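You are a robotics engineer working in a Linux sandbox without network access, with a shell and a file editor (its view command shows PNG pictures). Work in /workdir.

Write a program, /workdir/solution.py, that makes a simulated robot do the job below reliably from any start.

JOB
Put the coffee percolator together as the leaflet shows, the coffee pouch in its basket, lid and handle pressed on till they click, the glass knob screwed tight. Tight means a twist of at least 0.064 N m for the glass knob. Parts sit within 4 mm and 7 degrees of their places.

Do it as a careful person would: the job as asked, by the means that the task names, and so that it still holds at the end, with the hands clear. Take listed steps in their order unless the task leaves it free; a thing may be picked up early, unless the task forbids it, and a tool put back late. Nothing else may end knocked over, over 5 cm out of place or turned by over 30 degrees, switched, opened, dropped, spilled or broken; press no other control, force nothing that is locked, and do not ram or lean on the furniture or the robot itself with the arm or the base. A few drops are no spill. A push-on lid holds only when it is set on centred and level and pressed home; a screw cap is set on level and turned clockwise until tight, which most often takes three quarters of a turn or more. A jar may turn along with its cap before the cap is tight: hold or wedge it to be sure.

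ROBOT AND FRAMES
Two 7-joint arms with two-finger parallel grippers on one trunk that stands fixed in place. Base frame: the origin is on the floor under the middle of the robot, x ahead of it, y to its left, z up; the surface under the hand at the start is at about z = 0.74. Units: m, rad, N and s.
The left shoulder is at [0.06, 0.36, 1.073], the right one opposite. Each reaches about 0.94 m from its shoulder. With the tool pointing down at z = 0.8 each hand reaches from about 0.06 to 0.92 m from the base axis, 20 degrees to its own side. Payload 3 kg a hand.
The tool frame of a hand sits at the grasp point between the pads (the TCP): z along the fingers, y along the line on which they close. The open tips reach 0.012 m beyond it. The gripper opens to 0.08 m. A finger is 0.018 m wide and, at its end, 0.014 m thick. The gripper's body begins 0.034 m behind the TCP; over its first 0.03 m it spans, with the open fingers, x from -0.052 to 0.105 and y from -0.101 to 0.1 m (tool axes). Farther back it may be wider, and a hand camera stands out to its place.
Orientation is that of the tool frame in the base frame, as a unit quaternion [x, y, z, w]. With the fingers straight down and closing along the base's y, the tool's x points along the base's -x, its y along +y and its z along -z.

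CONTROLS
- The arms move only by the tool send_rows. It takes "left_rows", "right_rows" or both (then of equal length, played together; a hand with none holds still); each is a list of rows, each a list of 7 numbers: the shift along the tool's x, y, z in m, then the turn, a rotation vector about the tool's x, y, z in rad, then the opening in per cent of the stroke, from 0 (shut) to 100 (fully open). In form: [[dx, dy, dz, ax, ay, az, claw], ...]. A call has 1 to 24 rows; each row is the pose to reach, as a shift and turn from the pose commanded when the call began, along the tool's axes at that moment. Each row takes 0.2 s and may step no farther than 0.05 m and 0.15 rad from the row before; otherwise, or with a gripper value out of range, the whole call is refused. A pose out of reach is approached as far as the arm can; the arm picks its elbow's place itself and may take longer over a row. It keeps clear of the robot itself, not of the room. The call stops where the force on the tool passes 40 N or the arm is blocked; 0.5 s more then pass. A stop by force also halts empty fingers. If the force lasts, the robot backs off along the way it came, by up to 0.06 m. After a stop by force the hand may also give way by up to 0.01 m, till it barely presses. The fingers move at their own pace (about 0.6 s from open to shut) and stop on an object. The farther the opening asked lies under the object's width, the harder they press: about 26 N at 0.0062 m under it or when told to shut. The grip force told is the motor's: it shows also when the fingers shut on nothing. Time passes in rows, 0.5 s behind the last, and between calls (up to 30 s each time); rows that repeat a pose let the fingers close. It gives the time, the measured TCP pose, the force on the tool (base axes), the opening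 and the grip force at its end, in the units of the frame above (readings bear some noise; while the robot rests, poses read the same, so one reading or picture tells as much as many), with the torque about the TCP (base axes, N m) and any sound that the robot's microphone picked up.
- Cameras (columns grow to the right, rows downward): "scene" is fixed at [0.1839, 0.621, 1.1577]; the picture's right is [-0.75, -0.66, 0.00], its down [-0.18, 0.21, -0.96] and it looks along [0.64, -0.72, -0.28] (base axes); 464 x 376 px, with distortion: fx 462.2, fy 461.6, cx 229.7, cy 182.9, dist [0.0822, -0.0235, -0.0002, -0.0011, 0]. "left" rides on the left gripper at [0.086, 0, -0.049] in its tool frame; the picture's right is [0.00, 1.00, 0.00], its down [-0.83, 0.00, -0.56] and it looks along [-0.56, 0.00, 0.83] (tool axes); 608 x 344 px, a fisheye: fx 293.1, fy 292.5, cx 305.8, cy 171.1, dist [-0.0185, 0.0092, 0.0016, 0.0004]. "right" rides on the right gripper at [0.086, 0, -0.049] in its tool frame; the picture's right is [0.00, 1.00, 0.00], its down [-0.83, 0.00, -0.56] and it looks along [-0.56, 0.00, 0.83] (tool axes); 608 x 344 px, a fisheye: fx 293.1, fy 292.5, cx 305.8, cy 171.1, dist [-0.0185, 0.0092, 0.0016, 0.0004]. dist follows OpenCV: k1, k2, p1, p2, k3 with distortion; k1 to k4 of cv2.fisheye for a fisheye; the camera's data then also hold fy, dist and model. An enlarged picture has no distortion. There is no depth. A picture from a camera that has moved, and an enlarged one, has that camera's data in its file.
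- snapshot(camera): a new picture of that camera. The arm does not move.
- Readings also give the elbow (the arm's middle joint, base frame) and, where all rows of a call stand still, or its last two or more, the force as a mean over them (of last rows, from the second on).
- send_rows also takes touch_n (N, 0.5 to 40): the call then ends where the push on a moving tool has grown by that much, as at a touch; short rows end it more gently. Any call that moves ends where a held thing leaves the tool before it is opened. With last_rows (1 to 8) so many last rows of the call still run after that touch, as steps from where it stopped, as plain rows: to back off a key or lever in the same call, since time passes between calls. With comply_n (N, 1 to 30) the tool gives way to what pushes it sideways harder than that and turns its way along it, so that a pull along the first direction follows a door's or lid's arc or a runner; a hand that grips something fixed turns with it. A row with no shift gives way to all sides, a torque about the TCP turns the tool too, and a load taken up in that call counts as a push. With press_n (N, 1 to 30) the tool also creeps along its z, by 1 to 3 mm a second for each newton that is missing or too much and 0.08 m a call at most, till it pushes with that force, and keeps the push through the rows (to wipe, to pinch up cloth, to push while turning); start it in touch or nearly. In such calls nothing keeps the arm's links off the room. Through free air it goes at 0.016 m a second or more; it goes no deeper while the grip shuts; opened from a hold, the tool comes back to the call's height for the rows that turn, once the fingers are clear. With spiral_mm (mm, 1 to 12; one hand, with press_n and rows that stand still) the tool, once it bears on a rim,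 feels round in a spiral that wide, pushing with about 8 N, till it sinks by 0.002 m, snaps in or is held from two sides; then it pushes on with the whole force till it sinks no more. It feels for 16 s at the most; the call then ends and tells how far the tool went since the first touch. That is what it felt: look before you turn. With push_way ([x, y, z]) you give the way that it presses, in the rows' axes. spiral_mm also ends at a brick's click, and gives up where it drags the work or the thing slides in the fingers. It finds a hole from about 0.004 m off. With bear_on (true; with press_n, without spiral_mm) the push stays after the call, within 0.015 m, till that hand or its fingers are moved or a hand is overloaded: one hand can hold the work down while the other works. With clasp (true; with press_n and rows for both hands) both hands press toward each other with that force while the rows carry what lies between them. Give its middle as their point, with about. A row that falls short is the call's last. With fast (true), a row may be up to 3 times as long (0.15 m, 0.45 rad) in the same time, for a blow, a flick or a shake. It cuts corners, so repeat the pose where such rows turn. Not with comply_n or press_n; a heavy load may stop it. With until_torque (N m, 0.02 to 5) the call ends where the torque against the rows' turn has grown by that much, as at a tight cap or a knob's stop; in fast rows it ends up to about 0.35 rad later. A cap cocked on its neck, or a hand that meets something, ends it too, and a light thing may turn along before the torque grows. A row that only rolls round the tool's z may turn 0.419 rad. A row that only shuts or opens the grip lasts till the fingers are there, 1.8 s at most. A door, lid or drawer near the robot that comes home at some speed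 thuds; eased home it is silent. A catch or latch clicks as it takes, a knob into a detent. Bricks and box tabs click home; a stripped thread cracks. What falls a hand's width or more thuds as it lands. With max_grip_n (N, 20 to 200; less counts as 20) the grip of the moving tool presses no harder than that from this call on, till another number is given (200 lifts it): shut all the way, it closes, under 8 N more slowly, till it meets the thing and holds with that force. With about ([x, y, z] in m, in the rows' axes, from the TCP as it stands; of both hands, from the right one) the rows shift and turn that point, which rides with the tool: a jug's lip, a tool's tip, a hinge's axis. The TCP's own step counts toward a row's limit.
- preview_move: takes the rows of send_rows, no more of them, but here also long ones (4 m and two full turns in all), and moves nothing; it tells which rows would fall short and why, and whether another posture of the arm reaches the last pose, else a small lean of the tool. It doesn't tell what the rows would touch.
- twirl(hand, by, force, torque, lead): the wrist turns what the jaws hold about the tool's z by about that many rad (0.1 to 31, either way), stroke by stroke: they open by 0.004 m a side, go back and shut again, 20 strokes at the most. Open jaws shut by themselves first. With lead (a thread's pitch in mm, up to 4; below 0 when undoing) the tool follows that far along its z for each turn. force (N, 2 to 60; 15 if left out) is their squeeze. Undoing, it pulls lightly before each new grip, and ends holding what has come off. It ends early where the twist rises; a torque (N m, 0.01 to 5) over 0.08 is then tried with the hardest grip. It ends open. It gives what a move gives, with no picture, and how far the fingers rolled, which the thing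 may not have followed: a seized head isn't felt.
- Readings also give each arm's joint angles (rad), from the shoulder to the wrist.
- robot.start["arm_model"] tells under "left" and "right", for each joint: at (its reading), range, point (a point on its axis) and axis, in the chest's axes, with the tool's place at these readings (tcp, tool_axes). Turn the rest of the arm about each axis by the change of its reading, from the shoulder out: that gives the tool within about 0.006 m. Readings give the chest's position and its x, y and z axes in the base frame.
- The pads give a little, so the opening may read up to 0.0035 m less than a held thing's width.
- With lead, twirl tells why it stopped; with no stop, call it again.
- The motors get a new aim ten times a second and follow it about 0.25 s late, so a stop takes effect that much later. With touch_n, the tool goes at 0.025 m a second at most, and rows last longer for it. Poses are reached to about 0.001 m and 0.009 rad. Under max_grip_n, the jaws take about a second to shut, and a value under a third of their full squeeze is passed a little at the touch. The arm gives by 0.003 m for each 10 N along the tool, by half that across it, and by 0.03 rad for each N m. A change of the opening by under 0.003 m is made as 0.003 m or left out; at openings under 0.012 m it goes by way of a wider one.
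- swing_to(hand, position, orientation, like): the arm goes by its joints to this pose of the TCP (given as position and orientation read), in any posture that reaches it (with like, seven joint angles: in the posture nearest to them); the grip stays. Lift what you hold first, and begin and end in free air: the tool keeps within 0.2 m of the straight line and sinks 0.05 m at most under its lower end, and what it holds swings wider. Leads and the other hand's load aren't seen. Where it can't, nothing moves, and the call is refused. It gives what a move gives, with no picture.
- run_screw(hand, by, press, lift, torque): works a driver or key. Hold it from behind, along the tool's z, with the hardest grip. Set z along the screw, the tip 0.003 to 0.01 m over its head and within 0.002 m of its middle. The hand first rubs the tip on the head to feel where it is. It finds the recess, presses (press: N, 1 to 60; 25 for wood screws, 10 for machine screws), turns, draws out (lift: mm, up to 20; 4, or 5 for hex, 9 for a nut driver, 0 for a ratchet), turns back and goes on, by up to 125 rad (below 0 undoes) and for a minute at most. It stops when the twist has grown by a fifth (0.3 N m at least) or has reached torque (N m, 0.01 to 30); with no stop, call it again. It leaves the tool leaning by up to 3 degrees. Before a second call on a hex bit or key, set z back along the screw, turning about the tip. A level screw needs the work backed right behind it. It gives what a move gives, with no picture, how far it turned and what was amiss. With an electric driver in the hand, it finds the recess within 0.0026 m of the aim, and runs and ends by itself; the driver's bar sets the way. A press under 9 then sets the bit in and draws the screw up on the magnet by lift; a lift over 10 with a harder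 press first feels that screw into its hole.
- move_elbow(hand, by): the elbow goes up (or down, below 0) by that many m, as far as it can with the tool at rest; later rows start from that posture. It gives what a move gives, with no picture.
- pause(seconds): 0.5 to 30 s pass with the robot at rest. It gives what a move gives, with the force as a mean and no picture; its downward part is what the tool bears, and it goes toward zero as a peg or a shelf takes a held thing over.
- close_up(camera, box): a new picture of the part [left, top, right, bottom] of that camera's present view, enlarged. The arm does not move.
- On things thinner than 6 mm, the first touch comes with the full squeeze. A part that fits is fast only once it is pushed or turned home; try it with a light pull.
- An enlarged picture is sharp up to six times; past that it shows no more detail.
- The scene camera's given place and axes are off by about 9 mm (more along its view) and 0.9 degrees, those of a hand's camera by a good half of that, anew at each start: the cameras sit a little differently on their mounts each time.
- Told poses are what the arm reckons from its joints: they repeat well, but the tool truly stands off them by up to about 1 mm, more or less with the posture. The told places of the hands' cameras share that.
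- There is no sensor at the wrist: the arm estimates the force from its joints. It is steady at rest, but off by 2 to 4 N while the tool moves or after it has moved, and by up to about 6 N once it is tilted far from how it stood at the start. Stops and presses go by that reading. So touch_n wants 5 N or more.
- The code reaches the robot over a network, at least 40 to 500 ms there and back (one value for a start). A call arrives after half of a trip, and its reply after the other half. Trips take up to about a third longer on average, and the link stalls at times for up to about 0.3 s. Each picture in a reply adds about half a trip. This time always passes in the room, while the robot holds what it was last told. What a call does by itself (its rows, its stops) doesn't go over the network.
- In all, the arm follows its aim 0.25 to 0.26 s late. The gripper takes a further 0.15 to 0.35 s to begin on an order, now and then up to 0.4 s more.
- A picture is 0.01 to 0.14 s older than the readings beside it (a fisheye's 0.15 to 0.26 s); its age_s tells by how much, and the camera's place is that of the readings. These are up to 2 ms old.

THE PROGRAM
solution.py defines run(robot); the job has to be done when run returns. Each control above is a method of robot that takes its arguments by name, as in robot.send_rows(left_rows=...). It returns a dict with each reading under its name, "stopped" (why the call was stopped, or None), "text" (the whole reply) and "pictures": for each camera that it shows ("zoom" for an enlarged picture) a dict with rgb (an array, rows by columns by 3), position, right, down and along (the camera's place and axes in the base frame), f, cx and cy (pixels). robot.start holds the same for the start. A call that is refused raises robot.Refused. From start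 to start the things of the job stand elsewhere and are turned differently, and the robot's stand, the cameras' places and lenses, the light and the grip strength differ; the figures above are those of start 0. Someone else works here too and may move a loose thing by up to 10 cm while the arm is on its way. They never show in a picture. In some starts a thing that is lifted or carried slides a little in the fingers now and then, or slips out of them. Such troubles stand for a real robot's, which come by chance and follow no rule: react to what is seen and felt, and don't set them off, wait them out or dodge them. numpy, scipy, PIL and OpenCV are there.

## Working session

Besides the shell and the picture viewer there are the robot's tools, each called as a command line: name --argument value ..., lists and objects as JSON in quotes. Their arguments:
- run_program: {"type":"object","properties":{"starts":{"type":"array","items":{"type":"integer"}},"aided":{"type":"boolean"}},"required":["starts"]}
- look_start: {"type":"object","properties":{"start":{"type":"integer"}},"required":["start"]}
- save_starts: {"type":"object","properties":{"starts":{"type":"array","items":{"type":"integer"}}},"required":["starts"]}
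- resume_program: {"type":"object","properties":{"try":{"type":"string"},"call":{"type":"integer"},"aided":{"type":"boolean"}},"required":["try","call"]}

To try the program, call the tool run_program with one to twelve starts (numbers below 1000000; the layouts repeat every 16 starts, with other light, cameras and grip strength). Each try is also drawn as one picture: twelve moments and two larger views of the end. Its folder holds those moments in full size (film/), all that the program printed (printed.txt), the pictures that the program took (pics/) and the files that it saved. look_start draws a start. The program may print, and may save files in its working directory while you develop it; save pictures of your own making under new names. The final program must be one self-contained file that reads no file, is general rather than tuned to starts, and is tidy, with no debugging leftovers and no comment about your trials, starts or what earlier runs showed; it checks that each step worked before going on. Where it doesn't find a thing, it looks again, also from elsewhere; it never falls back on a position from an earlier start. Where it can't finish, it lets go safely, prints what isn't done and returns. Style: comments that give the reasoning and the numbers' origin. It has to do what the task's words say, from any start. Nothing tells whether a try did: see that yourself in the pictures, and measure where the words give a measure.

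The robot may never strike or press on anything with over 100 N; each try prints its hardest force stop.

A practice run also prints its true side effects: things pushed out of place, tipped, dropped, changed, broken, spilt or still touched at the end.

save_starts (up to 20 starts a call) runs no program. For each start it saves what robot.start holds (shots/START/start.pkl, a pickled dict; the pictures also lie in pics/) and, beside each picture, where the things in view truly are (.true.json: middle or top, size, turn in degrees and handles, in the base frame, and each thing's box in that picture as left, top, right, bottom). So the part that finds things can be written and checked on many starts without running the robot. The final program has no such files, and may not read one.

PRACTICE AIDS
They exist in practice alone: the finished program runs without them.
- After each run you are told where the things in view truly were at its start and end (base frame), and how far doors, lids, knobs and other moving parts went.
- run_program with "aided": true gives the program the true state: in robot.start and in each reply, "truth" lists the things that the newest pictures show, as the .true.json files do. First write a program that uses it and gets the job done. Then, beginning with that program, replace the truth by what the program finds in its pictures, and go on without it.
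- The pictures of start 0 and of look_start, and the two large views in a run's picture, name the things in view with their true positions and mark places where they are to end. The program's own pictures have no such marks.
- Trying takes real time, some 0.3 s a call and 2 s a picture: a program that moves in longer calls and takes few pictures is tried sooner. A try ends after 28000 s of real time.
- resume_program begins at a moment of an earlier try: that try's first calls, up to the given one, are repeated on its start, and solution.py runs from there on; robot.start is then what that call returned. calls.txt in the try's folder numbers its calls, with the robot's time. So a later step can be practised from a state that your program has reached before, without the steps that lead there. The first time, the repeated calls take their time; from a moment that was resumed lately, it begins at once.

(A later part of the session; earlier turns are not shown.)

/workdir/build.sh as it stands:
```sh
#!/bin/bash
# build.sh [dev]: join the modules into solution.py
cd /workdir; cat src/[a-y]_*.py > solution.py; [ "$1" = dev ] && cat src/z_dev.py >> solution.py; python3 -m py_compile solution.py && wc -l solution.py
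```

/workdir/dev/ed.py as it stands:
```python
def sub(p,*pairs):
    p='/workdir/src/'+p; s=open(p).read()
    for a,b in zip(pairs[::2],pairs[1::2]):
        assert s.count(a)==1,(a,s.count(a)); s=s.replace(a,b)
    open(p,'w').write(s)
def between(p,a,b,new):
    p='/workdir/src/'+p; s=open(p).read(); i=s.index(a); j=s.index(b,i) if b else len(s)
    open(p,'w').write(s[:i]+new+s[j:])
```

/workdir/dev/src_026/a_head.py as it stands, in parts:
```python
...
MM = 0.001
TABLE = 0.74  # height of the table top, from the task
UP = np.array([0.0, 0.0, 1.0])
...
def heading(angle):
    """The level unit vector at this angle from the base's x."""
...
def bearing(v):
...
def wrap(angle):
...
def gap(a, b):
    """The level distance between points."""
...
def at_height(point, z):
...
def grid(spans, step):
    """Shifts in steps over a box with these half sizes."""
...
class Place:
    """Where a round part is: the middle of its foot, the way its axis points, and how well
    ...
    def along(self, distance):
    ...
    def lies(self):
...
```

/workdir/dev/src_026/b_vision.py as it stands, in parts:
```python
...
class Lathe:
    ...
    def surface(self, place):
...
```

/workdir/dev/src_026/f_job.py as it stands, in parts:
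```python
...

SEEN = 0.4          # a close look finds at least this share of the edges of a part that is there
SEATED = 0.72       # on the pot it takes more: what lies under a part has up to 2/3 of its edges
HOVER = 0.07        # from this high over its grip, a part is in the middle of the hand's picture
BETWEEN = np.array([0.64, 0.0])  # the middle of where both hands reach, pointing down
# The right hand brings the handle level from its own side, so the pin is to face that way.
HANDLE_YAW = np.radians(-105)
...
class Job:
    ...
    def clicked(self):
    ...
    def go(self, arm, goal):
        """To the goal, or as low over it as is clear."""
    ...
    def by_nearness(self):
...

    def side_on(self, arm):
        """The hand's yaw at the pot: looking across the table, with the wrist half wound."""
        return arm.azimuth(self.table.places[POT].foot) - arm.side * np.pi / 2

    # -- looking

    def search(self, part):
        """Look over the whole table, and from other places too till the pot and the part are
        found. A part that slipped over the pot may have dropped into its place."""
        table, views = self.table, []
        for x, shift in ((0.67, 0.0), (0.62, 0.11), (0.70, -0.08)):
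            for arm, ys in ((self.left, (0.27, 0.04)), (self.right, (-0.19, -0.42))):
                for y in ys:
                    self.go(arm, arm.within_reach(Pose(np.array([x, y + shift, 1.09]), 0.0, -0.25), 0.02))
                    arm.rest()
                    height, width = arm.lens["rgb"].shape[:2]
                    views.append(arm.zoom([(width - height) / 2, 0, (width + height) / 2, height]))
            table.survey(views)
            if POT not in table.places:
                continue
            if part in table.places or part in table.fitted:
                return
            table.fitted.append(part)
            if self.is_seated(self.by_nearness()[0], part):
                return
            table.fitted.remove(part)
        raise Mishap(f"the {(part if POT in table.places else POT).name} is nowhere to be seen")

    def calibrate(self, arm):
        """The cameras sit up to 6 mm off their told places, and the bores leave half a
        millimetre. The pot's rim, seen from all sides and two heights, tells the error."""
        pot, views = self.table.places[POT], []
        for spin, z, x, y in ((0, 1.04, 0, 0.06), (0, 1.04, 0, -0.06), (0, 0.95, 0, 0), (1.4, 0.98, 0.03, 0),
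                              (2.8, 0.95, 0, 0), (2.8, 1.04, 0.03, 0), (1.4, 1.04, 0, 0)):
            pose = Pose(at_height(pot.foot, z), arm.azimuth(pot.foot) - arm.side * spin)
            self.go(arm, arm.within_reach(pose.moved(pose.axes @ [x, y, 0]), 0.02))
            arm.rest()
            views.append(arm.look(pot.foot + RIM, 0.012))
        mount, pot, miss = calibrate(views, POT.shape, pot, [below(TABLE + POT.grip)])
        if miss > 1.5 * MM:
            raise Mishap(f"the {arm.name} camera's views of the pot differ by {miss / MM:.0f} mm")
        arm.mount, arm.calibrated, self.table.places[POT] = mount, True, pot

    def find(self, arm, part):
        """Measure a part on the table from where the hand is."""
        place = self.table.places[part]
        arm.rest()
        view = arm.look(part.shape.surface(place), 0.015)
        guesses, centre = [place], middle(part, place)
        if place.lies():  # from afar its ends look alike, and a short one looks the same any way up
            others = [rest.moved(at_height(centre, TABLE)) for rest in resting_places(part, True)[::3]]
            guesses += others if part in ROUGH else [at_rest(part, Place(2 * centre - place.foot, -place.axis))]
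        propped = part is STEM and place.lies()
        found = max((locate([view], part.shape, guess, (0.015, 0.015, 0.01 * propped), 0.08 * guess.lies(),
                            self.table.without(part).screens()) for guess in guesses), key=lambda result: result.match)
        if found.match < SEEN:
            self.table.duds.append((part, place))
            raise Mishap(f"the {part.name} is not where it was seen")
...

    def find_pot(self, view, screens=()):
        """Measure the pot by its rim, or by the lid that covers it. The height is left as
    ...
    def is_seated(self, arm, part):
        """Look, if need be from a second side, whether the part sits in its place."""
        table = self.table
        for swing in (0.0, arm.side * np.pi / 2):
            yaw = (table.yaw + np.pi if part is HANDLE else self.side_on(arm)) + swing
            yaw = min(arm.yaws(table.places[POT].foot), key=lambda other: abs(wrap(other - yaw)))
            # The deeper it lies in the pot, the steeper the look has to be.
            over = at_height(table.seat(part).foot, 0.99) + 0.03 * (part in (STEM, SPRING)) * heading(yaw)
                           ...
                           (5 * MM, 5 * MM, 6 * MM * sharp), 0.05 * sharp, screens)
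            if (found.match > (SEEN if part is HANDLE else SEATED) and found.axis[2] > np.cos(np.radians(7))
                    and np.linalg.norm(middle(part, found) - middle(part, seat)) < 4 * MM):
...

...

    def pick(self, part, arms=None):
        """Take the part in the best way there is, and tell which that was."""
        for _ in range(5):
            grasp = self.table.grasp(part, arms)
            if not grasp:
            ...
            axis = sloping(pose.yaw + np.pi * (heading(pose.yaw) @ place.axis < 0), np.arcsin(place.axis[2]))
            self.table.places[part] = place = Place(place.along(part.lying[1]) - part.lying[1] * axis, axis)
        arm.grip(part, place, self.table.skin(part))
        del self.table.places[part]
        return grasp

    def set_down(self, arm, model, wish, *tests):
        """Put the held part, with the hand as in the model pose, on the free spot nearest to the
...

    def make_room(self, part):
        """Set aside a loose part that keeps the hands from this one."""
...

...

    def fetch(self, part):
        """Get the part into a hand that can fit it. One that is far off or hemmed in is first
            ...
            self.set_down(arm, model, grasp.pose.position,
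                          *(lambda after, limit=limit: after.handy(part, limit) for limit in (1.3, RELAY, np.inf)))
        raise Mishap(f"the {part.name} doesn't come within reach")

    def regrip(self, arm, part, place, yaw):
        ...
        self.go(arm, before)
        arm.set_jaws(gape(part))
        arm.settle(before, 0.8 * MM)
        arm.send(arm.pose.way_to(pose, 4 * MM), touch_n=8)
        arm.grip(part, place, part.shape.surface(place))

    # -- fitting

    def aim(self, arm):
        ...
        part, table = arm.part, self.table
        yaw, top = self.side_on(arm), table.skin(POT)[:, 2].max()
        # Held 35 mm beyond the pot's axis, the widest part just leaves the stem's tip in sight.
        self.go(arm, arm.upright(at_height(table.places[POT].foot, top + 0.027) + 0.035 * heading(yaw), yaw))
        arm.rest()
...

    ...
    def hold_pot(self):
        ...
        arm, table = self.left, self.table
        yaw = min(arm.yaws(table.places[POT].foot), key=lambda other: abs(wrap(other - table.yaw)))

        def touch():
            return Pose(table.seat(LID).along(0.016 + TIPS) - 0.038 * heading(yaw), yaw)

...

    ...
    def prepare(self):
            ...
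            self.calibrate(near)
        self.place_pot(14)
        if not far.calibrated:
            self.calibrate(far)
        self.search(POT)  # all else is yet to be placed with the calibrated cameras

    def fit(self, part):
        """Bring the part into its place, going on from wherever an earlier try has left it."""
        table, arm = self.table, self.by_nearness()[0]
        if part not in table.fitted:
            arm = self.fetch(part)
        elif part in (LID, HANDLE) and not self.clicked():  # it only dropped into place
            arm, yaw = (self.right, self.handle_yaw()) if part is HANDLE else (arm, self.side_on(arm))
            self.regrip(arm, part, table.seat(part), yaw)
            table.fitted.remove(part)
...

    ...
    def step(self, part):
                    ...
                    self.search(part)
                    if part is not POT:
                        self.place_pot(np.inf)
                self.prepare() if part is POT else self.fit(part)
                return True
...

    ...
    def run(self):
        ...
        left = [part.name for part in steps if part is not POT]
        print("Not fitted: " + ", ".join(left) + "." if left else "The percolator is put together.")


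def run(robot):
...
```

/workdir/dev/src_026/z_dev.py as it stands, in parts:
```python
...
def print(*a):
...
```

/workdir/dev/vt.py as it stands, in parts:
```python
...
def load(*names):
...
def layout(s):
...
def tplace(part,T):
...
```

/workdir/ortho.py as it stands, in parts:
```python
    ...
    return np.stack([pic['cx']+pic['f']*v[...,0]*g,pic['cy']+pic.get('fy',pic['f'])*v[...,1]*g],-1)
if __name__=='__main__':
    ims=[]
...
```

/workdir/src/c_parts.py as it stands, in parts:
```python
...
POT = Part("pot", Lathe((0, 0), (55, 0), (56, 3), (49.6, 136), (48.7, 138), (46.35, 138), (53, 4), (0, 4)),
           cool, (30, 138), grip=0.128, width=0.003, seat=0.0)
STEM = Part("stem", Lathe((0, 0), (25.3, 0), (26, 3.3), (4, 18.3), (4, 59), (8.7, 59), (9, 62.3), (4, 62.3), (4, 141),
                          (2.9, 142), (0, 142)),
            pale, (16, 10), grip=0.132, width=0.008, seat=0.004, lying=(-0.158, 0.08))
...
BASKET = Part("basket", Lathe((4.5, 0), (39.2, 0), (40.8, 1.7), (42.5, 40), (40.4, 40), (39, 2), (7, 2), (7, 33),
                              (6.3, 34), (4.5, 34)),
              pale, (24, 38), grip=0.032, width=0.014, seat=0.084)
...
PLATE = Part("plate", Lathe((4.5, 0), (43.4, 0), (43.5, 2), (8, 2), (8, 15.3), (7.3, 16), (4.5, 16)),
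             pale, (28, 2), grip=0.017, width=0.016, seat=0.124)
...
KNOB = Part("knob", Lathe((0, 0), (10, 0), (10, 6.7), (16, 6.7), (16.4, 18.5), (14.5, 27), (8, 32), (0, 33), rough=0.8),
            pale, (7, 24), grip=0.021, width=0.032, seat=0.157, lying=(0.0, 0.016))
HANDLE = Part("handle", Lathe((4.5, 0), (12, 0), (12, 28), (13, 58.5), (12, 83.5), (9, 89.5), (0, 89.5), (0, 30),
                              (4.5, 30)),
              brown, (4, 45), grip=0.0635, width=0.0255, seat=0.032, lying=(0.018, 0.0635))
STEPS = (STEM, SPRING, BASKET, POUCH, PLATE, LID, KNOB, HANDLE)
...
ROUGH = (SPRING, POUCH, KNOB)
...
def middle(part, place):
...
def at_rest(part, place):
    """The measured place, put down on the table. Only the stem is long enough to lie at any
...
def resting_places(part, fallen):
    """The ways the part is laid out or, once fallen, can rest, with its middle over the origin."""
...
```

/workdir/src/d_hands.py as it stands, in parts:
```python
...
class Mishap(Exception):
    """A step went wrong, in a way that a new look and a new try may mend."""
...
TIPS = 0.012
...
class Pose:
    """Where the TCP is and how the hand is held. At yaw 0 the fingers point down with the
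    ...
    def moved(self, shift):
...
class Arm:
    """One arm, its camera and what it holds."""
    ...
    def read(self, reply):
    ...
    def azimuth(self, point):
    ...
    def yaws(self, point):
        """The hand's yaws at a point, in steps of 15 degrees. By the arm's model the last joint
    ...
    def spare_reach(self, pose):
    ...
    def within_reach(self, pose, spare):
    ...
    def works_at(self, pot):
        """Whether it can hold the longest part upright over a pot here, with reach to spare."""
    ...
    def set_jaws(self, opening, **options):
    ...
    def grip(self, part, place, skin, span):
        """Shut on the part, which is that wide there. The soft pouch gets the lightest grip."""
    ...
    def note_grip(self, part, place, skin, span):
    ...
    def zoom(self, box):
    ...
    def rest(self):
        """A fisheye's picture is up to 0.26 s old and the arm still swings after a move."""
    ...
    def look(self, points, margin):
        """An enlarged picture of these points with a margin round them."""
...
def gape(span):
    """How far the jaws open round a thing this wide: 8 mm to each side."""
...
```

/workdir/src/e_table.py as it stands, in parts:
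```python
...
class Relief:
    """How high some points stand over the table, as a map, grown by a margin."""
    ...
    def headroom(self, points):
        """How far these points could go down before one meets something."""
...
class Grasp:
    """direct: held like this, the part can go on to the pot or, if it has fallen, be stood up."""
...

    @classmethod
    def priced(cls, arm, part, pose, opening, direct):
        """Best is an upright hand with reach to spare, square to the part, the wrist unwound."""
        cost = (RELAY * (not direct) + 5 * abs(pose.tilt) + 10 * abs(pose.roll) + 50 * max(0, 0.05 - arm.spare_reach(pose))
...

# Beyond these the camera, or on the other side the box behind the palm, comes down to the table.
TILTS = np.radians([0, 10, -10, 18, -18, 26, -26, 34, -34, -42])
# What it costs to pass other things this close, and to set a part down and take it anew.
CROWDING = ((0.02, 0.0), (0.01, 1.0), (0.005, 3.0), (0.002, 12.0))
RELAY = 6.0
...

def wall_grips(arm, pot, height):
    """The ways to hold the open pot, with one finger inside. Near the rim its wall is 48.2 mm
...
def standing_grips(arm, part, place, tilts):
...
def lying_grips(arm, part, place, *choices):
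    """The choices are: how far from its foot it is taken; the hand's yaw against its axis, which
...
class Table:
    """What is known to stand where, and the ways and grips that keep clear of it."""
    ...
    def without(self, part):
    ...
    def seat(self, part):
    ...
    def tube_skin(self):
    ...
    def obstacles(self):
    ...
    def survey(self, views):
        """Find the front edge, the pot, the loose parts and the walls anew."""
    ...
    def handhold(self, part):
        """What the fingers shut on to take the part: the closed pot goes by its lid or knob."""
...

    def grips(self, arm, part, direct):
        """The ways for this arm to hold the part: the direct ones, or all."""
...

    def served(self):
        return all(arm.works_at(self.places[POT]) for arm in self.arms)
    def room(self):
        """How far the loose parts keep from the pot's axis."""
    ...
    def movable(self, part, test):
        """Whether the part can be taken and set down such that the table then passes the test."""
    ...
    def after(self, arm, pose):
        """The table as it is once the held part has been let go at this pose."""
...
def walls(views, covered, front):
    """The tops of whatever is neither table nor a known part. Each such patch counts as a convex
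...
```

```bash
cd /workdir && cat > /tmp/e2.py <<'EOF'
exec(open('/workdir/dev/ed.py').read())
between('e_table.py','''
    @classmethod
    def priced''','''

# Beyond these''','')
between('e_table.py','    def grips(self, arm, part, direct):','    def served(self):','''    def direct_grips(self, arm, part):
        """The ways to hold a part so that it can go on to the pot or, if it has fallen, be stood
        up; and the ways to hold the pot."""
        place, top = self.places[part], self.handhold(part)
        if top is POT:  # with the basket in, only the tips find room, 2.5 mm over the plate
            return wall_grips(arm, place, PLATE.seat + 4.5 * MM + TIPS if BASKET in self.fitted else POT.grip)
        if part is POT:
            return standing_grips(arm, top, self.seat(top), TILTS)
        # To come upright, a lying part has to have its top on the camera's side. The handle is
        # fitted by the right hand, held level. The others are stood on the table, which the hand
        # only gets near enough to if it leans the other way now.
        if part is HANDLE:
            return lying_grips(arm, part, place, part.lying[1:], [np.pi], [0], [0]) if place.lies() and arm.side < 0 else ()
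        if place.lies():
            return lying_grips(arm, part, place, part.lying[1:], [np.pi], TILTS[TILTS > 0.3], [0])
        return standing_grips(arm, part, place, [0]) if POT in self.places and arm.works_at(self.places[POT]) else ()

    def relay_grips(self, arm, part):
        """The ways to hold a part just to move it."""
        place = self.places[part]
        if part is POT:
            return ()
        if not place.lies():
            return standing_grips(arm, part, place, TILTS)
        ends = [share * part.shape.height for share in (0.25, 0.85) if part in (STEM, HANDLE)]
        spins = np.add.outer([0, np.pi], [0, 0.25, -0.25, 0.5, -0.5]).ravel()
        return lying_grips(arm, part, place, [part.lying[1], *ends], spins, TILTS, (0, 0.2, -0.2))

    def grasp(self, part, relay=True):
        """The cheapest way to take the part that is in reach and clear, or None."""
        points = self.without(part).obstacles()
        if part is POT:
            points = np.vstack([points, self.tube_skin()])
        reliefs = [(Relief(points, margin), extra) for margin, extra in CROWDING]
        snug, best = gape(self.handhold(part).width), None
        for grips, direct in ((self.direct_grips, True), (self.relay_grips, False)):
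            if not direct and (not relay or best and best.cost < RELAY):
                break
            options = [Grasp(arm, pose, opening, direct, RELAY * (not direct) + awkwardness(arm, pose, opening - snug))
                       for arm in self.arms if arm.calibrated
                       for pose, opening in grips(arm, part) if arm.spare_reach(pose) > 0.012]
            for option in sorted(options, key=lambda option: option.cost):
                if best and best.cost <= option.cost:
                    break
                skin = option.arm.skin(option.pose, option.opening)
                cost = option.cost + next((extra for relief, extra in reliefs if relief.headroom(skin) > 0), np.inf)
                if cost < (best.cost if best else np.inf):
                    best = replace(option, cost=cost)
        return best

    def handy(self, part, limit, relay=False):
        """Whether the part can be taken for less than limit."""
        grasp = self.grasp(part, relay)
        return grasp is not None and grasp.cost < limit

''')
sub('e_table.py','''def wall_grips(arm, pot, height):''','''def awkwardness(arm, pose, play):
    """Best is an upright hand with reach to spare, the jaws close round the part, and the wrist
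    not wound up."""
    return (5 * abs(pose.tilt) + 10 * abs(pose.roll) + 50 * max(0, 0.05 - arm.spare_reach(pose)) + 50 * play
            + 0.3 * abs(pose.yaw - arm.azimuth(pose.position)))


def wall_grips(arm, pot, height):''')

# ---- job
sub('f_job.py',
'''SEEN = 0.4          # a close look finds at least this share of the edges of a part that is there
''','''SEEN = 0.35         # a close look finds at least this share of the edges of a part that is there
SURE = 0.75         # a sighting from afar with less credit than this calls for more views
''',
'''    def side_on(self, arm):
        """The hand's yaw at the pot: looking across the table, with the wrist half wound."""
        return arm.azimuth(self.table.places[POT].foot) - arm.side * np.pi / 2
''','''    def yaw_at_pot(self, arm, wish, spare=0):
        """The nearest yaw that the hand can take there, with spare steps left to turn clockwise."""
        return min(arm.yaws(self.table.places[POT].foot)[spare:], key=lambda yaw: abs(wrap(yaw - wish)))
''')
between('f_job.py','    def search(self, part):','    def calibrate(','''    def search(self, part):
        """Look over the whole table, and from other places too till the pot and the part are
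        found for sure."""
        table, views = self.table, []
        for x, shift in ((0.67, 0.0), (0.62, 0.11), (0.70, -0.08)):
            for arm, ys in ((self.left, (0.27, 0.04)), (self.right, (-0.19, -0.42))):
                for y in ys:
                    self.go(arm, arm.within_reach(Pose(np.array([x, y + shift, 1.09]), 0.0, -0.25), 0.02))
                    arm.rest()
                    height, width = arm.lens["rgb"].shape[:2]
                    views.append(arm.zoom([(width - height) / 2, 0, (width + height) / 2, height]))
            table.survey(views)
            if all(thing in table.fitted or thing in table.places and table.places[thing].match > SURE
                   for thing in (POT, part)):
                return
        if POT not in table.places:
            raise Mishap("the pot is nowhere to be seen")
        if part is POT or part in table.fitted:
            return
        # A part that slipped over the pot may have dropped into its place.
        table.fitted.append(part)
        if self.is_seated(self.by_nearness()[0], part):
            table.places.pop(part, None)
            return
        table.fitted.remove(part)
        if part not in table.places:
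            raise Mishap(f"the {part.name} is nowhere to be seen")

''')
sub('f_job.py',
'''        view = arm.look(part.shape.surface(place), 0.015)
        guesses, centre''','''        view = arm.look(part.shape.surface(place), 0.015)
        if part is POT:
            self.find_pot(view)
            return self.table.places[POT]
        guesses, centre''',
'''        if found.match < SEEN:
            self.table.duds''','''        # The wide tolerance for a rough part lets more stray edges pass for its own.
        if found.match < SEEN + 0.2 * (part in ROUGH):
            self.table.duds''',
'''            yaw = (table.yaw + np.pi if part is HANDLE else self.side_on(arm)) + swing
            yaw = min(arm.yaws(table.places[POT].foot), key=lambda other: abs(wrap(other - yaw)))
''','''            yaw = self.yaw_at_pot(arm, (table.yaw + np.pi if part is HANDLE else arm.pose.yaw) + swing)
''',
'''        for swing in (0.0, arm.side * np.pi / 2):''','''        for swing in (0.0, 2.0):''',
'''            if (found.match > (SEEN if part is HANDLE else SEATED) and''','''            if (found.match > (SEEN if self.clicked() else SEATED) and''',
'''    def pick(self, part, arms=None):''','''    def pick(self, part):''',
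'''self.table.grasp(part, arms)''','''self.table.grasp(part)''',
'''            self.table.places[part] = place = Place(place.along(part.lying[1]) - part.lying[1] * axis, axis)
        arm.grip(part, place, self.table.skin(part))
''','''            along = (pose.position - place.foot) @ place.axis
            self.table.places[part] = place = Place(place.along(along) - along * axis, axis)
        arm.grip(part, place, self.table.skin(part), self.table.handhold(part).width)
''',
'''        arm.set_jaws(gape(part))
''','''        arm.set_jaws(gape(part.width))
''',
'''part.shape.surface(place))

    # -- fitting''','''part.shape.surface(place), part.width)

    # -- fitting''',
'''        yaw, top = self.side_on(arm), table.skin(POT)[:, 2].max()
        # Held 35 mm beyond the pot's axis, the widest part just leaves the stem's tip in sight.
''','''        # Held 35 mm off the pot's axis, the widest part just leaves the stem's tip in sight. That
        # is on the side that it comes from: nothing is carried across the open pot.
        yaw = self.yaw_at_pot(arm, bearing(arm.taken.position - table.places[POT].foot), spare=5 * (part is KNOB))
        top = table.skin(POT)[:, 2].max()
''',
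'''        yaw = min(arm.yaws(table.places[POT].foot), key=lambda other: abs(wrap(other - table.yaw)))

        def touch''','''        yaw = self.yaw_at_pot(arm, table.yaw)

        def touch''',
'''(arm, self.side_on(arm))''','''(arm, arm.pose.yaw)''')
between('f_job.py','    def make_room(self, part):','    def fetch(','''    def move_aside(self, things, test):
        """Move the first of these things that can be put where the table passes the test, and
        leave as much room round the pot as there is. Tells whether one could be."""
        table = self.table
        for thing in things:
            def passes(after):
                return after.served() and test(after) and (thing is POT or after.grasp(thing))

            if table.movable(thing, passes):
                arm = self.pick(thing).arm
                self.set_down(arm, arm.taken, BETWEEN if thing is POT else arm.taken.position,
                              *(lambda after, room=room: after.room() > room and passes(after) for room in ROOMS))
                return True
        return False

    def make_room(self, part):
        """Move a loose part or, failing that, the pot, if it keeps the hands from this one."""
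        table = self.table
        blockers = [other for other in (*STEPS, POT)
                    if other is not part and other in table.places and table.without(other).grasp(part)]
        if not any(self.move_aside(blockers, lambda after: after.handy(part, limit, relay=True)) for limit in LIMITS):
            table.duds.append((part, table.places[part]))
            raise Mishap(f"no hand gets at the {part.name}")
        self.search(part)

    def place_pot(self):
        """Bring the pot to where both hands work at it. Tells whether it was moved."""
        return not self.table.served() and self.move_aside([POT], lambda after: True)

''')
sub('f_job.py',
'''after.handy(part, limit) for limit in (1.3, RELAY, np.inf)))''','''after.handy(part, limit) for limit in LIMITS))''',
'''        self.place_pot(14)
''','''        self.place_pot()
''',
'''        self.search(POT)  # all else is yet to be placed with the calibrated cameras
''','''        self.search(POT)  # all else is yet to be placed with the calibrated cameras
        self.table.strangers = Relief(self.table.walls, 0.0)
''',
'''                    if part is not POT:
                        self.place_pot(np.inf)
''','''                    if part in self.table.places and part is not POT and self.place_pot():
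                        self.search(part)
''',
'''        if part not in table.fitted:
            arm = self.fetch(part)
''','''        if part not in table.fitted:
            if part is KNOB and table.without(KNOB).room() < SWEEP:
                self.move_aside([HANDLE, POT], lambda after: after.without(KNOB).room() > SWEEP + 0.01)
            arm = self.fetch(part)
''',
'''# The right hand brings''','''SWEEP = 0.12        # as the pot turns, its bracket would catch a handle that lies nearer than this
# What is wished for when a thing is set down, and what will do: how far the parts keep from
# the pot's axis, and how much the next grasp costs.
ROOMS = (0.16, 0.145, 0.13, 0.115, 0.1, 0.0)
LIMITS = (1.3, RELAY, 12.0, np.inf)
# The right hand brings''')
EOF
python3 /tmp/e2.py && ./build.sh && sed -n '/^# ---.* table/,/def berth/p' src/e_table.py | head -120
```

```text
1648 solution.py
# ----------------------------------------------------------------------------------- table


class Relief:
    """How high some points stand over the table, as a map, grown by a margin."""

    CELL, CORNER, SIZE = 3 * MM, np.array([0.2, -0.9]), np.array([330, 560])

    def __init__(self, points, margin):
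        heights = np.zeros(self.SIZE[::-1], np.float32)
        x, y = np.clip(np.round(self.cells(points)).astype(int), 0, self.SIZE - 1).T
        np.maximum.at(heights, (y, x), points[:, 2] - TABLE + margin)
        self.heights = cv2.dilate(heights, disc((margin + SKIN / 2) / self.CELL))

    def cells(self, points):
        return (points[:, :2] - self.CORNER) / self.CELL

    def headroom(self, points):
        """How far these points could go down before one meets something."""
        return (points[:, 2] - TABLE - sample(self.heights, self.cells(points))).min()


@dataclass(frozen=True)
class Grasp:
    """direct: held like this, the part can go on to the pot or, if it has fallen, be stood up."""
    arm: Arm
    pose: Pose
    opening: float
    direct: bool
    cost: float


# Beyond these the camera, or on the other side the box behind the palm, comes down to the table.
TILTS = np.radians([0, 10, -10, 18, -18, 26, -26, 34, -34, -42])
# What it costs to pass other things this close, and to set a part down and take it anew.
CROWDING = ((0.02, 0.0), (0.01, 1.0), (0.005, 3.0), (0.002, 12.0))
RELAY = 6.0
FARTHEST = 0.91  # from a shoulder: how far over the table a leaning hand gets


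def awkwardness(arm, pose, play):
    """Best is an upright hand with reach to spare, the jaws close round the part, and the wrist
    not wound up."""
    return (5 * abs(pose.tilt) + 10 * abs(pose.roll) + 50 * max(0, 0.05 - arm.spare_reach(pose)) + 50 * play
            + 0.3 * abs(pose.yaw - arm.azimuth(pose.position)))


def wall_grips(arm, pot, height):
    """The ways to hold the open pot, with one finger inside. Near the rim its wall is 48.2 mm
    out and leans by 0.048 rad. Like the next two, this gives poses and openings."""
    for yaw, side, tilt in product(arm.yaws(pot.foot), (1, -1), TILTS[:5]):
        wall = pot.along(height) + 0.0482 * heading(yaw + side * np.pi / 2)
        yield Pose(wall, yaw, tilt, 0.048 * side), gape(POT.width)


def standing_grips(arm, part, place, tilts):
    for yaw, tilt in product(arm.yaws(place.foot), tilts):
        pose = Pose(np.zeros(3), yaw, tilt)
        rise = -pose.outward(pad_corners(0))[:, 2].min() - TIPS
        yield pose.moved(place.along(part.grip + rise)), gape(part.width)


def lying_grips(arm, part, place, *choices):
    """The choices are: how far from its foot it is taken; the hand's yaw against its axis, which
    may be askew since the jaws turn it as they shut; the hand's tilt; and its roll."""
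    yaws = arm.yaws(place.foot)
    for along, spin, tilt, roll in product(*choices):
        yaw = yaws.mean() + wrap(bearing(place.axis) + spin - yaws.mean())
        if yaws[0] <= yaw <= yaws[-1]:
            pose, opening = Pose(place.along(along), yaw, tilt, roll), gape(part.width) + 0.03 * abs(np.sin(spin))
            rise = max(-3 * MM, TABLE + 2 * MM - pose.outward(pad_corners(opening))[:, 2].min())
            yield pose.moved(rise / pose.axes[2, 2] * pose.axes[:, 2]), opening


@lru_cache(maxsize=None)
def pad_corners(opening):
    return np.array([corner for box in hand_boxes(opening)[:2] for corner in product(*box.T)])


class Table:
    """What is known to stand where, and the ways and grips that keep clear of it."""

    def __init__(self, arms):
        self.arms = arms
        self.places = {}  # of the pot and of the parts that lie loose
        self.yaw = 0.0    # of the pot's pin
        self.fitted = []
        self.walls = np.zeros((0, 3))  # the tops of all else: leaflet, stove, other people's things
        self.strangers = Relief(self.walls, 0.0)  # the walls as they were before anything could fall
        self.front = 0.0
        self.duds = []    # sightings that a close look didn't bear out

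    def without(self, part):
        table = copy(self)
        table.places = {other: place for other, place in self.places.items() if other is not part}
        return table

    def seat(self, part):
        out = PIN_OUT * heading(self.yaw) * (part is HANDLE)
        return Place(self.places[POT].along(part.seat) + out, UP)

    def skin(self, part):
        skins = [part.shape.surface(self.places[part])]
        if part is POT:
            skins += [self.tube_skin(), *(inner.shape.surface(self.seat(inner)) for inner in self.fitted)]
        return np.vstack(skins)

    def tube_skin(self):
        centres, _, radii = tubes(self.places[POT], self.yaw)
        return np.vstack([centres + radii * way for way in (UP, -UP, *ring(1, 0, 8))])

    def obstacles(self):
        return np.vstack([self.walls, *(self.skin(part) for part in self.places)])

    def screens(self):
        return [part.shape.screen(place) for part, place in self.places.items()]

    # -- from wide views

    def survey(self, views):
```

```bash
cd /workdir && cat > /tmp/e3.py <<'EOF'
exec(open('/workdir/dev/ed.py').read())
between('f_job.py','''            if all(thing in table.fitted or thing''','    def calibrate(','''            if all(thing in table.fitted or thing in table.places and table.places[thing].match > SURE
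                   for thing in (POT, part)):
                return True
        if POT not in table.places:
            raise Mishap("the pot is nowhere to be seen")
        return False

    def look_in_pot(self, part):
        """A part that slipped over the pot may have dropped into its place."""
        self.table.fitted.append(part)
        if self.is_seated(self.by_nearness()[0], part):
            self.table.places.pop(part, None)
        else:
            self.table.fitted.remove(part)

''')
sub('f_job.py',
'''        found for sure."""''','''        found for sure. Tells whether they were."""''',
'''            grasp = self.table.grasp(part)
            if not grasp:''','''            if part not in self.table.places:
                raise Mishap(f"the {part.name} is nowhere to be seen")
            grasp = self.table.grasp(part)
            if not grasp:''',
'''                return after.served() and test(after) and (thing is POT or after.grasp(thing))
''','''                return after.served() and test(after) if thing is POT else test(after) and after.grasp(thing)
''',
'''                    self.search(part)
                    if part in self.table.places and part is not POT and self.place_pot():
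                        self.search(part)
''','''                    if not self.search(part) and part not in (POT, *self.table.fitted):
                        self.look_in_pot(part)
''',
'''            if part is KNOB and table.without(KNOB).room() < SWEEP:
                self.move_aside([HANDLE, POT], lambda after: after.without(KNOB).room() > SWEEP + 0.01)
            arm = self.fetch(part)
''','''            if self.place_pot() | (part is KNOB and self.clear_sweep()):
                self.search(part)
            arm = self.fetch(part)
''',
'''    def fetch(self, part):''','''    def clear_sweep(self):
        """The pot turns with the knob, and its bracket would catch a handle that lies within
        0.12 m of its axis. Tells whether something was moved."""
        return (self.table.without(KNOB).room() < 0.12
                and self.move_aside([HANDLE, POT], lambda after: after.without(KNOB).room() > 0.13))

    def fetch(self, part):''',
'''SWEEP = 0.12        # as the pot turns, its bracket would catch a handle that lies nearer than this
''','')
EOF
python3 /tmp/e3.py && ./build.sh && python3 - <<'EOF'
exec(open('/workdir/dev/vt.py').read())
for s in range(16):
    T=layout(s); print(s,' '.join('%s(%.2f,%.2f)'%(p.name[:3],*middle(p,tplace(p,T))[:2]) for p in (POT,*STEPS)), 'leaf', [np.round(t['centre'][:2],2).tolist() for n,t in T.items() if 'leaflet' in n])
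P=np.array([[middle(p,tplace(p,layout(s)))[:2] for p in (POT,*STEPS)] for s in range(16)])
D=np.linalg.norm(P[:,:,None]-P[:,None],axis=-1); np.set_printoptions(precision=3); print(D.min(0))
EOF
```

```text
1653 solution.py
0 pot(0.68,-0.02) ste(0.74,0.21) spr(0.71,0.14) bas(0.86,0.11) pou(0.85,0.26) pla(0.62,-0.36) lid(0.76,-0.32) kno(0.70,-0.45) han(0.85,-0.06) leaf []
1 pot(0.77,-0.01) ste(0.60,0.03) spr(0.73,0.15) bas(0.62,0.19) pou(0.85,0.20) pla(0.72,-0.27) lid(0.90,-0.39) kno(0.74,-0.40) han(0.62,-0.22) leaf []
2 pot(0.70,-0.06) ste(0.77,0.09) spr(0.84,-0.01) bas(0.69,0.24) pou(0.61,0.07) pla(0.81,-0.45) lid(0.81,-0.25) kno(0.71,-0.26) han(0.62,-0.39) leaf []
3 pot(0.78,0.02) ste(0.60,-0.05) spr(0.62,0.03) bas(0.63,0.25) pou(0.80,0.22) pla(0.70,-0.16) lid(0.76,-0.30) kno(0.90,-0.35) han(0.71,-0.43) leaf []
4 pot(0.78,-0.22) ste(0.86,0.06) spr(0.59,-0.13) bas(0.75,0.13) pou(0.66,-0.02) pla(0.59,-0.25) lid(0.74,-0.40) kno(0.75,-0.53) han(0.62,-0.55) leaf []
5 pot(0.79,-0.12) ste(0.63,-0.11) spr(0.80,0.02) bas(0.68,0.31) pou(0.75,0.17) pla(0.67,-0.34) lid(0.80,-0.35) kno(0.69,-0.47) han(0.63,-0.22) leaf []
6 pot(0.67,0.03) ste(0.79,-0.07) spr(0.78,0.10) bas(0.65,0.28) pou(0.76,0.29) pla(0.67,-0.40) lid(0.74,-0.27) kno(0.70,-0.15) han(0.86,-0.19) leaf []
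7 pot(0.78,-0.11) ste(0.86,0.13) spr(0.72,0.10) bas(0.70,0.20) pou(0.60,0.07) pla(0.78,-0.29) lid(0.73,-0.47) kno(0.63,-0.32) han(0.62,-0.14) leaf []
8 pot(0.69,-0.00) ste(0.79,0.16) spr(0.83,-0.16) bas(0.68,0.17) pou(0.84,0.29) pla(0.63,-0.29) lid(0.80,-0.32) kno(0.57,-0.15) han(0.74,-0.50) leaf []
9 pot(0.79,0.04) ste(0.83,-0.21) spr(0.79,0.17) bas(0.72,0.29) pou(0.62,0.03) pla(0.62,-0.07) lid(0.67,-0.41) kno(0.79,-0.38) han(0.70,-0.20) leaf []
10 pot(0.77,-0.09) ste(0.67,0.20) spr(0.80,0.28) bas(0.59,0.01) pou(0.77,0.17) pla(0.60,-0.36) lid(0.74,-0.31) kno(0.71,-0.44) han(0.84,-0.36) leaf []
11 pot(0.78,-0.16) ste(0.85,0.01) spr(0.74,-0.02) bas(0.69,0.09) pou(0.71,0.26) pla(0.57,-0.20) lid(0.73,-0.32) kno(0.86,-0.43) han(0.69,-0.45) leaf []
12 pot(0.69,-0.04) ste(0.59,0.15) spr(0.63,0.23) bas(0.76,0.13) pou(0.64,0.34) pla(0.61,-0.26) lid(0.74,-0.26) kno(0.83,-0.35) han(0.57,-0.38) leaf []
13 pot(0.74,-0.05) ste(0.75,0.12) spr(0.63,0.17) bas(0.69,0.30) pou(0.87,0.16) pla(0.64,-0.35) lid(0.80,-0.26) kno(0.58,-0.10) han(0.75,-0.38) leaf []
14 pot(0.77,-0.03) ste(0.61,-0.15) spr(0.84,0.28) bas(0.67,0.21) pou(0.81,0.18) pla(0.71,-0.31) lid(0.84,-0.34) kno(0.70,-0.46) han(0.80,-0.43) leaf []
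15 pot(0.66,-0.36) ste(0.79,0.07) spr(0.72,-0.02) bas(0.60,0.13) pou(0.65,0.26) pla(0.82,-0.30) lid(0.83,-0.45) kno(0.74,-0.12) han(0.85,-0.03) leaf []
[[0.    0.156 0.122 0.176 0.159 0.177 0.169 0.166 0.161]
 [0.156 0.    0.079 0.114 0.113 0.152 0.21  0.124 0.108]
 [0.122 0.079 0.    0.092 0.104 0.115 0.161 0.095 0.136]
 [0.176 0.114 0.092 0.    0.117 0.307 0.35  0.281 0.176]
 [0.159 0.113 0.104 0.117 0.    0.1   0.377 0.345 0.217]
 [0.177 0.152 0.115 0.307 0.1   0.    0.127 0.127 0.113]
 [0.169 0.21  0.161 0.35  0.377 0.127 0.    0.101 0.096]
 [0.166 0.124 0.095 0.281 0.345 0.127 0.101 0.    0.105]
 [0.161 0.108 0.136 0.176 0.217 0.113 0.096 0.105 0.   ]]
```

```bash
cd /workdir && cat > dev/plansim.py <<'EOF'
"""plansim.py first last [mode]: the planner with perfect sight and moves. mode: plain | worker | slip | random"""
exec(open('/workdir/dev/vt.py').read())
WALLS=pickle.load(open('/workdir/dev/walls.pkl','rb'))
def leaflet(x,y): return np.array([x+.06,y,.99])+grid((.06,.17,0),.006)
def free(world,part,place,margin=.008):
    sk=part.shape.surface(place) if part is not POT else None
    w=copy(world); w.places={**world.places,part:place}; sk=w.skin(part)
    low=sk[sk[:,2]<TABLE+.01]
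    return low[:,0].min()>.535 and -.58<place.foot[1]<.37 and Relief(world.without(part).obstacles(),margin).headroom(sk)>-.001
def inreach(part,place,arms,r=.86): return min(gap(middle(part,place),a.shoulder) for a in arms)<r
class SimArm(Arm):
    def follow(s,goals,step=0):
        for g in goals: assert s.spare_reach(g)>0, ('reach',g)
        s.pose=goals[-1]
    def settle(s,g,t): s.pose=g
    def feel(s,z,**k): s.pose=replace(s.pose,position=at_height(s.pose.position,z))
    def set_jaws(s,o,**k): s.opening=o; s.width=o
    def grip(s,part,place,skin,span): s.opening=0; s.note_grip(part,place,skin,span); del s.job.world.places[part]
    def release(s):
        w=s.job.world.after(s,s.pose); s.job.world.places,s.job.world.yaw=w.places,w.yaw; s.job.out.append('->%s(%.2f,%.2f)'%(s.part.name[:3],*middle(s.part,w.places[s.part])[:2])); Arm.release(s)
    def rest(s): pass
class Sim(Job):
    def __init__(s,seed,mode):
        s.robot=type('R',(),dict(Refused=KeyboardInterrupt)); s.rng=rng=np.random.default_rng(seed); s.out=[]; s.picks=0
        s.arms=s.left,s.right=[SimArm(FakeRobot,h) for h in('left','right')]
        for a in s.arms: a.job=s
        s.table=Table(s.arms); s.world=w=Table(s.arms); w.front=.53; w.fitted=s.table.fitted
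        T=layout(seed); w.walls=WALLS.get(seed%16,leaflet(.95,0))
        if mode=='random':
            w.walls=leaflet(rng.uniform(.9,.97),rng.uniform(-.1,.1))
            Y=dict(pot=(-.36,.05),stem=(-.22,.22),spring=(-.17,.28),basket=(0,.31),pouch=(-.02,.34),plate=(-.45,-.07),lid=(-.47,-.25),knob=(-.53,-.1),handle=(-.55,-.03))
            for p in (POT,*STEPS):
                while 1:
                    c=np.array([rng.uniform(.66,.79) if p is POT else rng.uniform(.57,.9),rng.uniform(*Y[p.name]),0]); w.yaw=rng.uniform(-3,3) if p is POT else w.yaw
                    q=resting_places(p,False); q=q[rng.integers(len(q))].moved(c+TABLE*UP)
                    if free(w,p,q,.03) and inreach(p,q,s.arms,.8 if p is POT else .86): w.places[p]=q; break
        else:
            for p in (POT,*STEPS): w.places[p]=at_rest(p,tplace(p,T))
            w.yaw=tplace(POT,T).match
        allp=(POT,*STEPS)
        s.moves={allp[k] for k in rng.integers(9,size=2)} if mode in('worker','random') else set()
        s.slips={STEPS[k] for k in rng.integers(8,size=2)} if mode in('slip','random') else set()
        s.potmove=STEPS[rng.integers(8)] if mode in ('worker','random') and rng.random()<.3 else None
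    def worker(s,part):
        for _ in range(200):
            q=s.world.places[part].moved(s.rng.uniform(.06,.1)*heading(s.rng.uniform(0,7)))
            if free(s.world,part,q) and inreach(part,q,s.arms):
                s.world.places[part]=q; s.out.append('MOVED %s(%.2f,%.2f)'%(part.name[:3],*middle(part,q)[:2])); raise Mishap('moved')
    def search(s,part):
        s.table.places,s.table.yaw,s.table.walls,s.table.front=dict(s.world.places),s.world.yaw,s.world.walls,.53; return True
    def calibrate(s,arm):
        if POT in s.moves: s.moves.discard(POT); s.worker(POT)
        g=gap(arm.shoulder,s.world.places[POT].foot)
        if g>.87: raise Mishap('calib')
        if g>.8: s.out.append('FARCAL%.2f'%g)
        arm.calibrated=True
    def find(s,arm,part):
        if part in s.moves: s.moves.discard(part); s.worker(part)
        s.table.places[part]=s.world.places[part]; return s.table.places[part]
    def pick(s,part):
        g=Job.pick(s,part); s.picks+=1; s.out.append('%s:%s%s%.0f'%(part.name[:3],g.arm.name[0],'' if g.direct else '*',g.cost)); return g
    def thread(s,arm):
        part=arm.part
        assert arm.works_at(s.world.places[POT]) or part is HANDLE, 'no work'
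        if part in s.slips:
            s.slips.discard(part)
            for _ in range(500):
                a=s.rng.random(); c=at_height(a*arm.taken.position+(1-a)*s.world.places[POT].foot,TABLE)+s.rng.normal(0,.025,3)*[1,1,0]
                q=resting_places(part,True); q=q[0 if s.rng.random()<.3 else s.rng.integers(len(q))].moved(c)
                if free(s.world,part,q,.001) and inreach(part,q,s.arms,.88): break
            s.world.places[part]=q; arm.part=None; s.out.append('SLIP %s(%.2f,%.2f)%s'%(part.name[:3],*middle(part,q)[:2],'L%.0f'%np.degrees(bearing(q.axis)) if q.lies() else '')); raise Mishap('slip')
        arm.part=None
    put_lid=put_knob=put_handle=thread
    def screw(s,arm):
        if s.world.room()<.115: s.out.append('SWEPT')
        s.world.yaw=s.table.yaw=HANDLE_YAW
    def is_seated(s,arm,part): return True
    def fit(s,part):
        if part is s.potmove: s.potmove=None; s.worker(POT)
        Job.fit(s,part)
if __name__=='__main__':
    import builtins
    for seed in range(int(sys.argv[1]),int(sys.argv[2])):
        j=Sim(seed,sys.argv[3] if len(sys.argv)>3 else 'plain'); t0=time.time(); msgs=[]
        print=lambda t: msgs.append(t)
        try: j.run()
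        except Exception as e:
            import traceback; msgs.append('CRASH '+traceback.format_exc()[-400:])
        tr=[m for m in msgs[:-1] if m not in('Trouble: moved.','Trouble: slip.')]
        builtins.print(seed,'OK' if 'put together' in msgs[-1] else 'FAIL '+msgs[-1],j.picks,'%.0fs'%(time.time()-t0),*j.out[:45],*sorted(set(tr)),flush=True)
EOF
(python3 dev/plansim.py 0 8 > /tmp/p0.txt & python3 dev/plansim.py 8 16 > /tmp/p1.txt; wait); cat /tmp/p0.txt /tmp/p1.txt
```

```text
0 OK 11 2s ste:l0 spr:l0 bas:l*9 ->bas(0.79,0.12) bas:l1 pou:l*8 ->pou(0.82,0.26) pou:l1 pla:r0 lid:r0 kno:r0 han:r*13 ->han(0.81,-0.15) han:r1
1 OK 11 2s pot:r1 ->pot(0.70,-0.03) ste:r0 spr:l0 bas:l0 pou:l*8 ->pou(0.81,0.20) pou:l1 pla:r0 lid:r*9 ->lid(0.82,-0.39) lid:r1 kno:r0 han:r0
2 OK 10 5s ste:l0 pot:r1 ->pot(0.65,-0.11) spr:l*12 ->spr(0.77,0.04) spr:l1 bas:l0 pou:l0 pla:r0 lid:r0 kno:r0 han:r0
3 OK 11 3s pot:l1 ->pot(0.70,-0.03) ste:l0 spr:l*9 ->spr(0.60,0.04) spr:l1 bas:l0 pou:l0 pla:r1 lid:r0 kno:r*9 ->kno(0.82,-0.34) kno:r1 han:r0
4 OK 11 3s pot:r0 ->pot(0.61,0.08) ste:l*9 ->ste(0.77,0.03) ste:l1 spr:l0 bas:l1 pou:r*9 ->pou(0.67,-0.04) pou:r0 pla:r0 lid:r0 kno:r0 han:r0
5 OK 10 1s pot:r1 ->pot(0.63,0.06) ste:l0 spr:r*12 ->spr(0.77,-0.04) spr:r1 bas:l0 pou:l1 pla:r0 lid:r0 kno:r0 han:r0
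6 OK 9 2s ste:r2 spr:l2 bas:l0 pou:l0 pla:r0 lid:r0 kno:r0 han:r*8 ->han(0.81,-0.22) han:r1
7 OK 14 35s pot:r1 ->pot(0.70,-0.03) ste:l*8 ->ste(0.81,0.15) ste:l1 pot:l0 ->pot(0.66,-0.01) spr:l4 bas:l0 pou:l*9 ->pou(0.58,0.10) pou:l1 pla:r0 lid:r0 han:r*8 ->han(0.61,-0.18) kno:r0 han:r*6 ->han(0.60,-0.18) han:r0
8 OK 9 0s ste:l0 spr:r*8 ->spr(0.79,-0.16) spr:r1 bas:l0 pou:l2 pla:r0 lid:r0 kno:l0 han:r0
9 OK 9 1s pot:l1 ->pot(0.61,0.16) ste:r1 spr:l1 bas:l0 pou:r0 pla:l0 lid:r0 kno:r0 han:r1
10 OK 9 0s pot:r1 ->pot(0.61,-0.16) ste:l0 spr:l0 bas:l0 pou:l0 pla:r0 lid:r0 kno:r0 han:r2
11 OK 11 2s pot:r0 ->pot(0.61,-0.06) ste:l*10 ->ste(0.77,0.03) ste:l1 spr:r4 bas:l0 pou:l0 pla:r0 lid:r0 kno:r*8 ->kno(0.82,-0.42) kno:r1 han:r0
12 OK 8 0s ste:l0 spr:l0 bas:l0 pou:l0 pla:r0 lid:r0 kno:r1 han:r0
13 OK 10 1s pot:r0 ->pot(0.66,0.01) ste:l0 spr:l0 bas:l0 pou:l*9 ->pou(0.81,0.18) pou:l1 pla:r0 lid:r0 kno:r0 han:r0
14 OK 10 0s pot:r1 ->pot(0.65,0.01) ste:l0 spr:l*7 ->spr(0.82,0.28) spr:l1 bas:l0 pou:l1 pla:r0 lid:r1 kno:r0 han:r0
15 OK 11 7s pot:r1 ->pot(0.61,-0.16) ste:l2 spr:r0 bas:l0 pou:l0 pla:r1 lid:r1 kno:r*9 ->kno(0.77,-0.18) kno:r1 han:l*14 ->han(0.72,0.00) han:r1
```

```bash
cd /workdir && (timeout 560 python3 dev/plansim.py 0 64 worker > /tmp/p0.txt & timeout 560 python3 dev/plansim.py 0 64 slip > /tmp/p1.txt; wait); for f in /tmp/p0.txt /tmp/p1.txt; do echo "== $(wc -l < $f) runs, $(grep -c ' OK ' $f) ok; mean picks $(awk '/ OK /{s+=$3;n++}END{print s/n}' $f)"; grep -E "FAIL|Trouble|SWEPT|FARCAL" $f | cut -c1-520; done
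```

```text
== 64 runs, 64 ok; mean picks 10.4219
3 OK 12 11s MOVED pot(0.85,0.07) FARCAL0.84 pot:l3 ->pot(0.70,-0.03) ste:r0 MOVED pot(0.63,-0.05) pot:l1 ->pot(0.70,-0.03) spr:l*9 ->spr(0.60,0.04) spr:l1 bas:l0 pou:l0 pla:r*9 ->pla(0.72,-0.18) pla:r1 lid:r0 MOVED kno(0.84,-0.32) kno:r1 han:r0
35 OK 12 3s MOVED pot(0.84,0.02) FARCAL0.85 pot:l3 ->pot(0.70,-0.03) ste:r0 spr:l*9 ->spr(0.60,0.04) spr:l1 MOVED bas(0.71,0.25) bas:l0 pou:l0 pla:r*8 ->pla(0.72,-0.18) pla:r0 lid:r0 kno:r*9 ->kno(0.82,-0.34) kno:r1 han:r0
== 36 runs, 35 ok; mean picks 13.4857
11 FAIL Not fitted: spring, basket, pouch, plate, lid, knob, handle. 4 53s pot:r0 ->pot(0.61,-0.06) ste:l*10 ->ste(0.77,0.03) ste:l1 spr:r4 SLIP spr(0.71,-0.05)L-170 Trouble: no hand gets at the spring.
```

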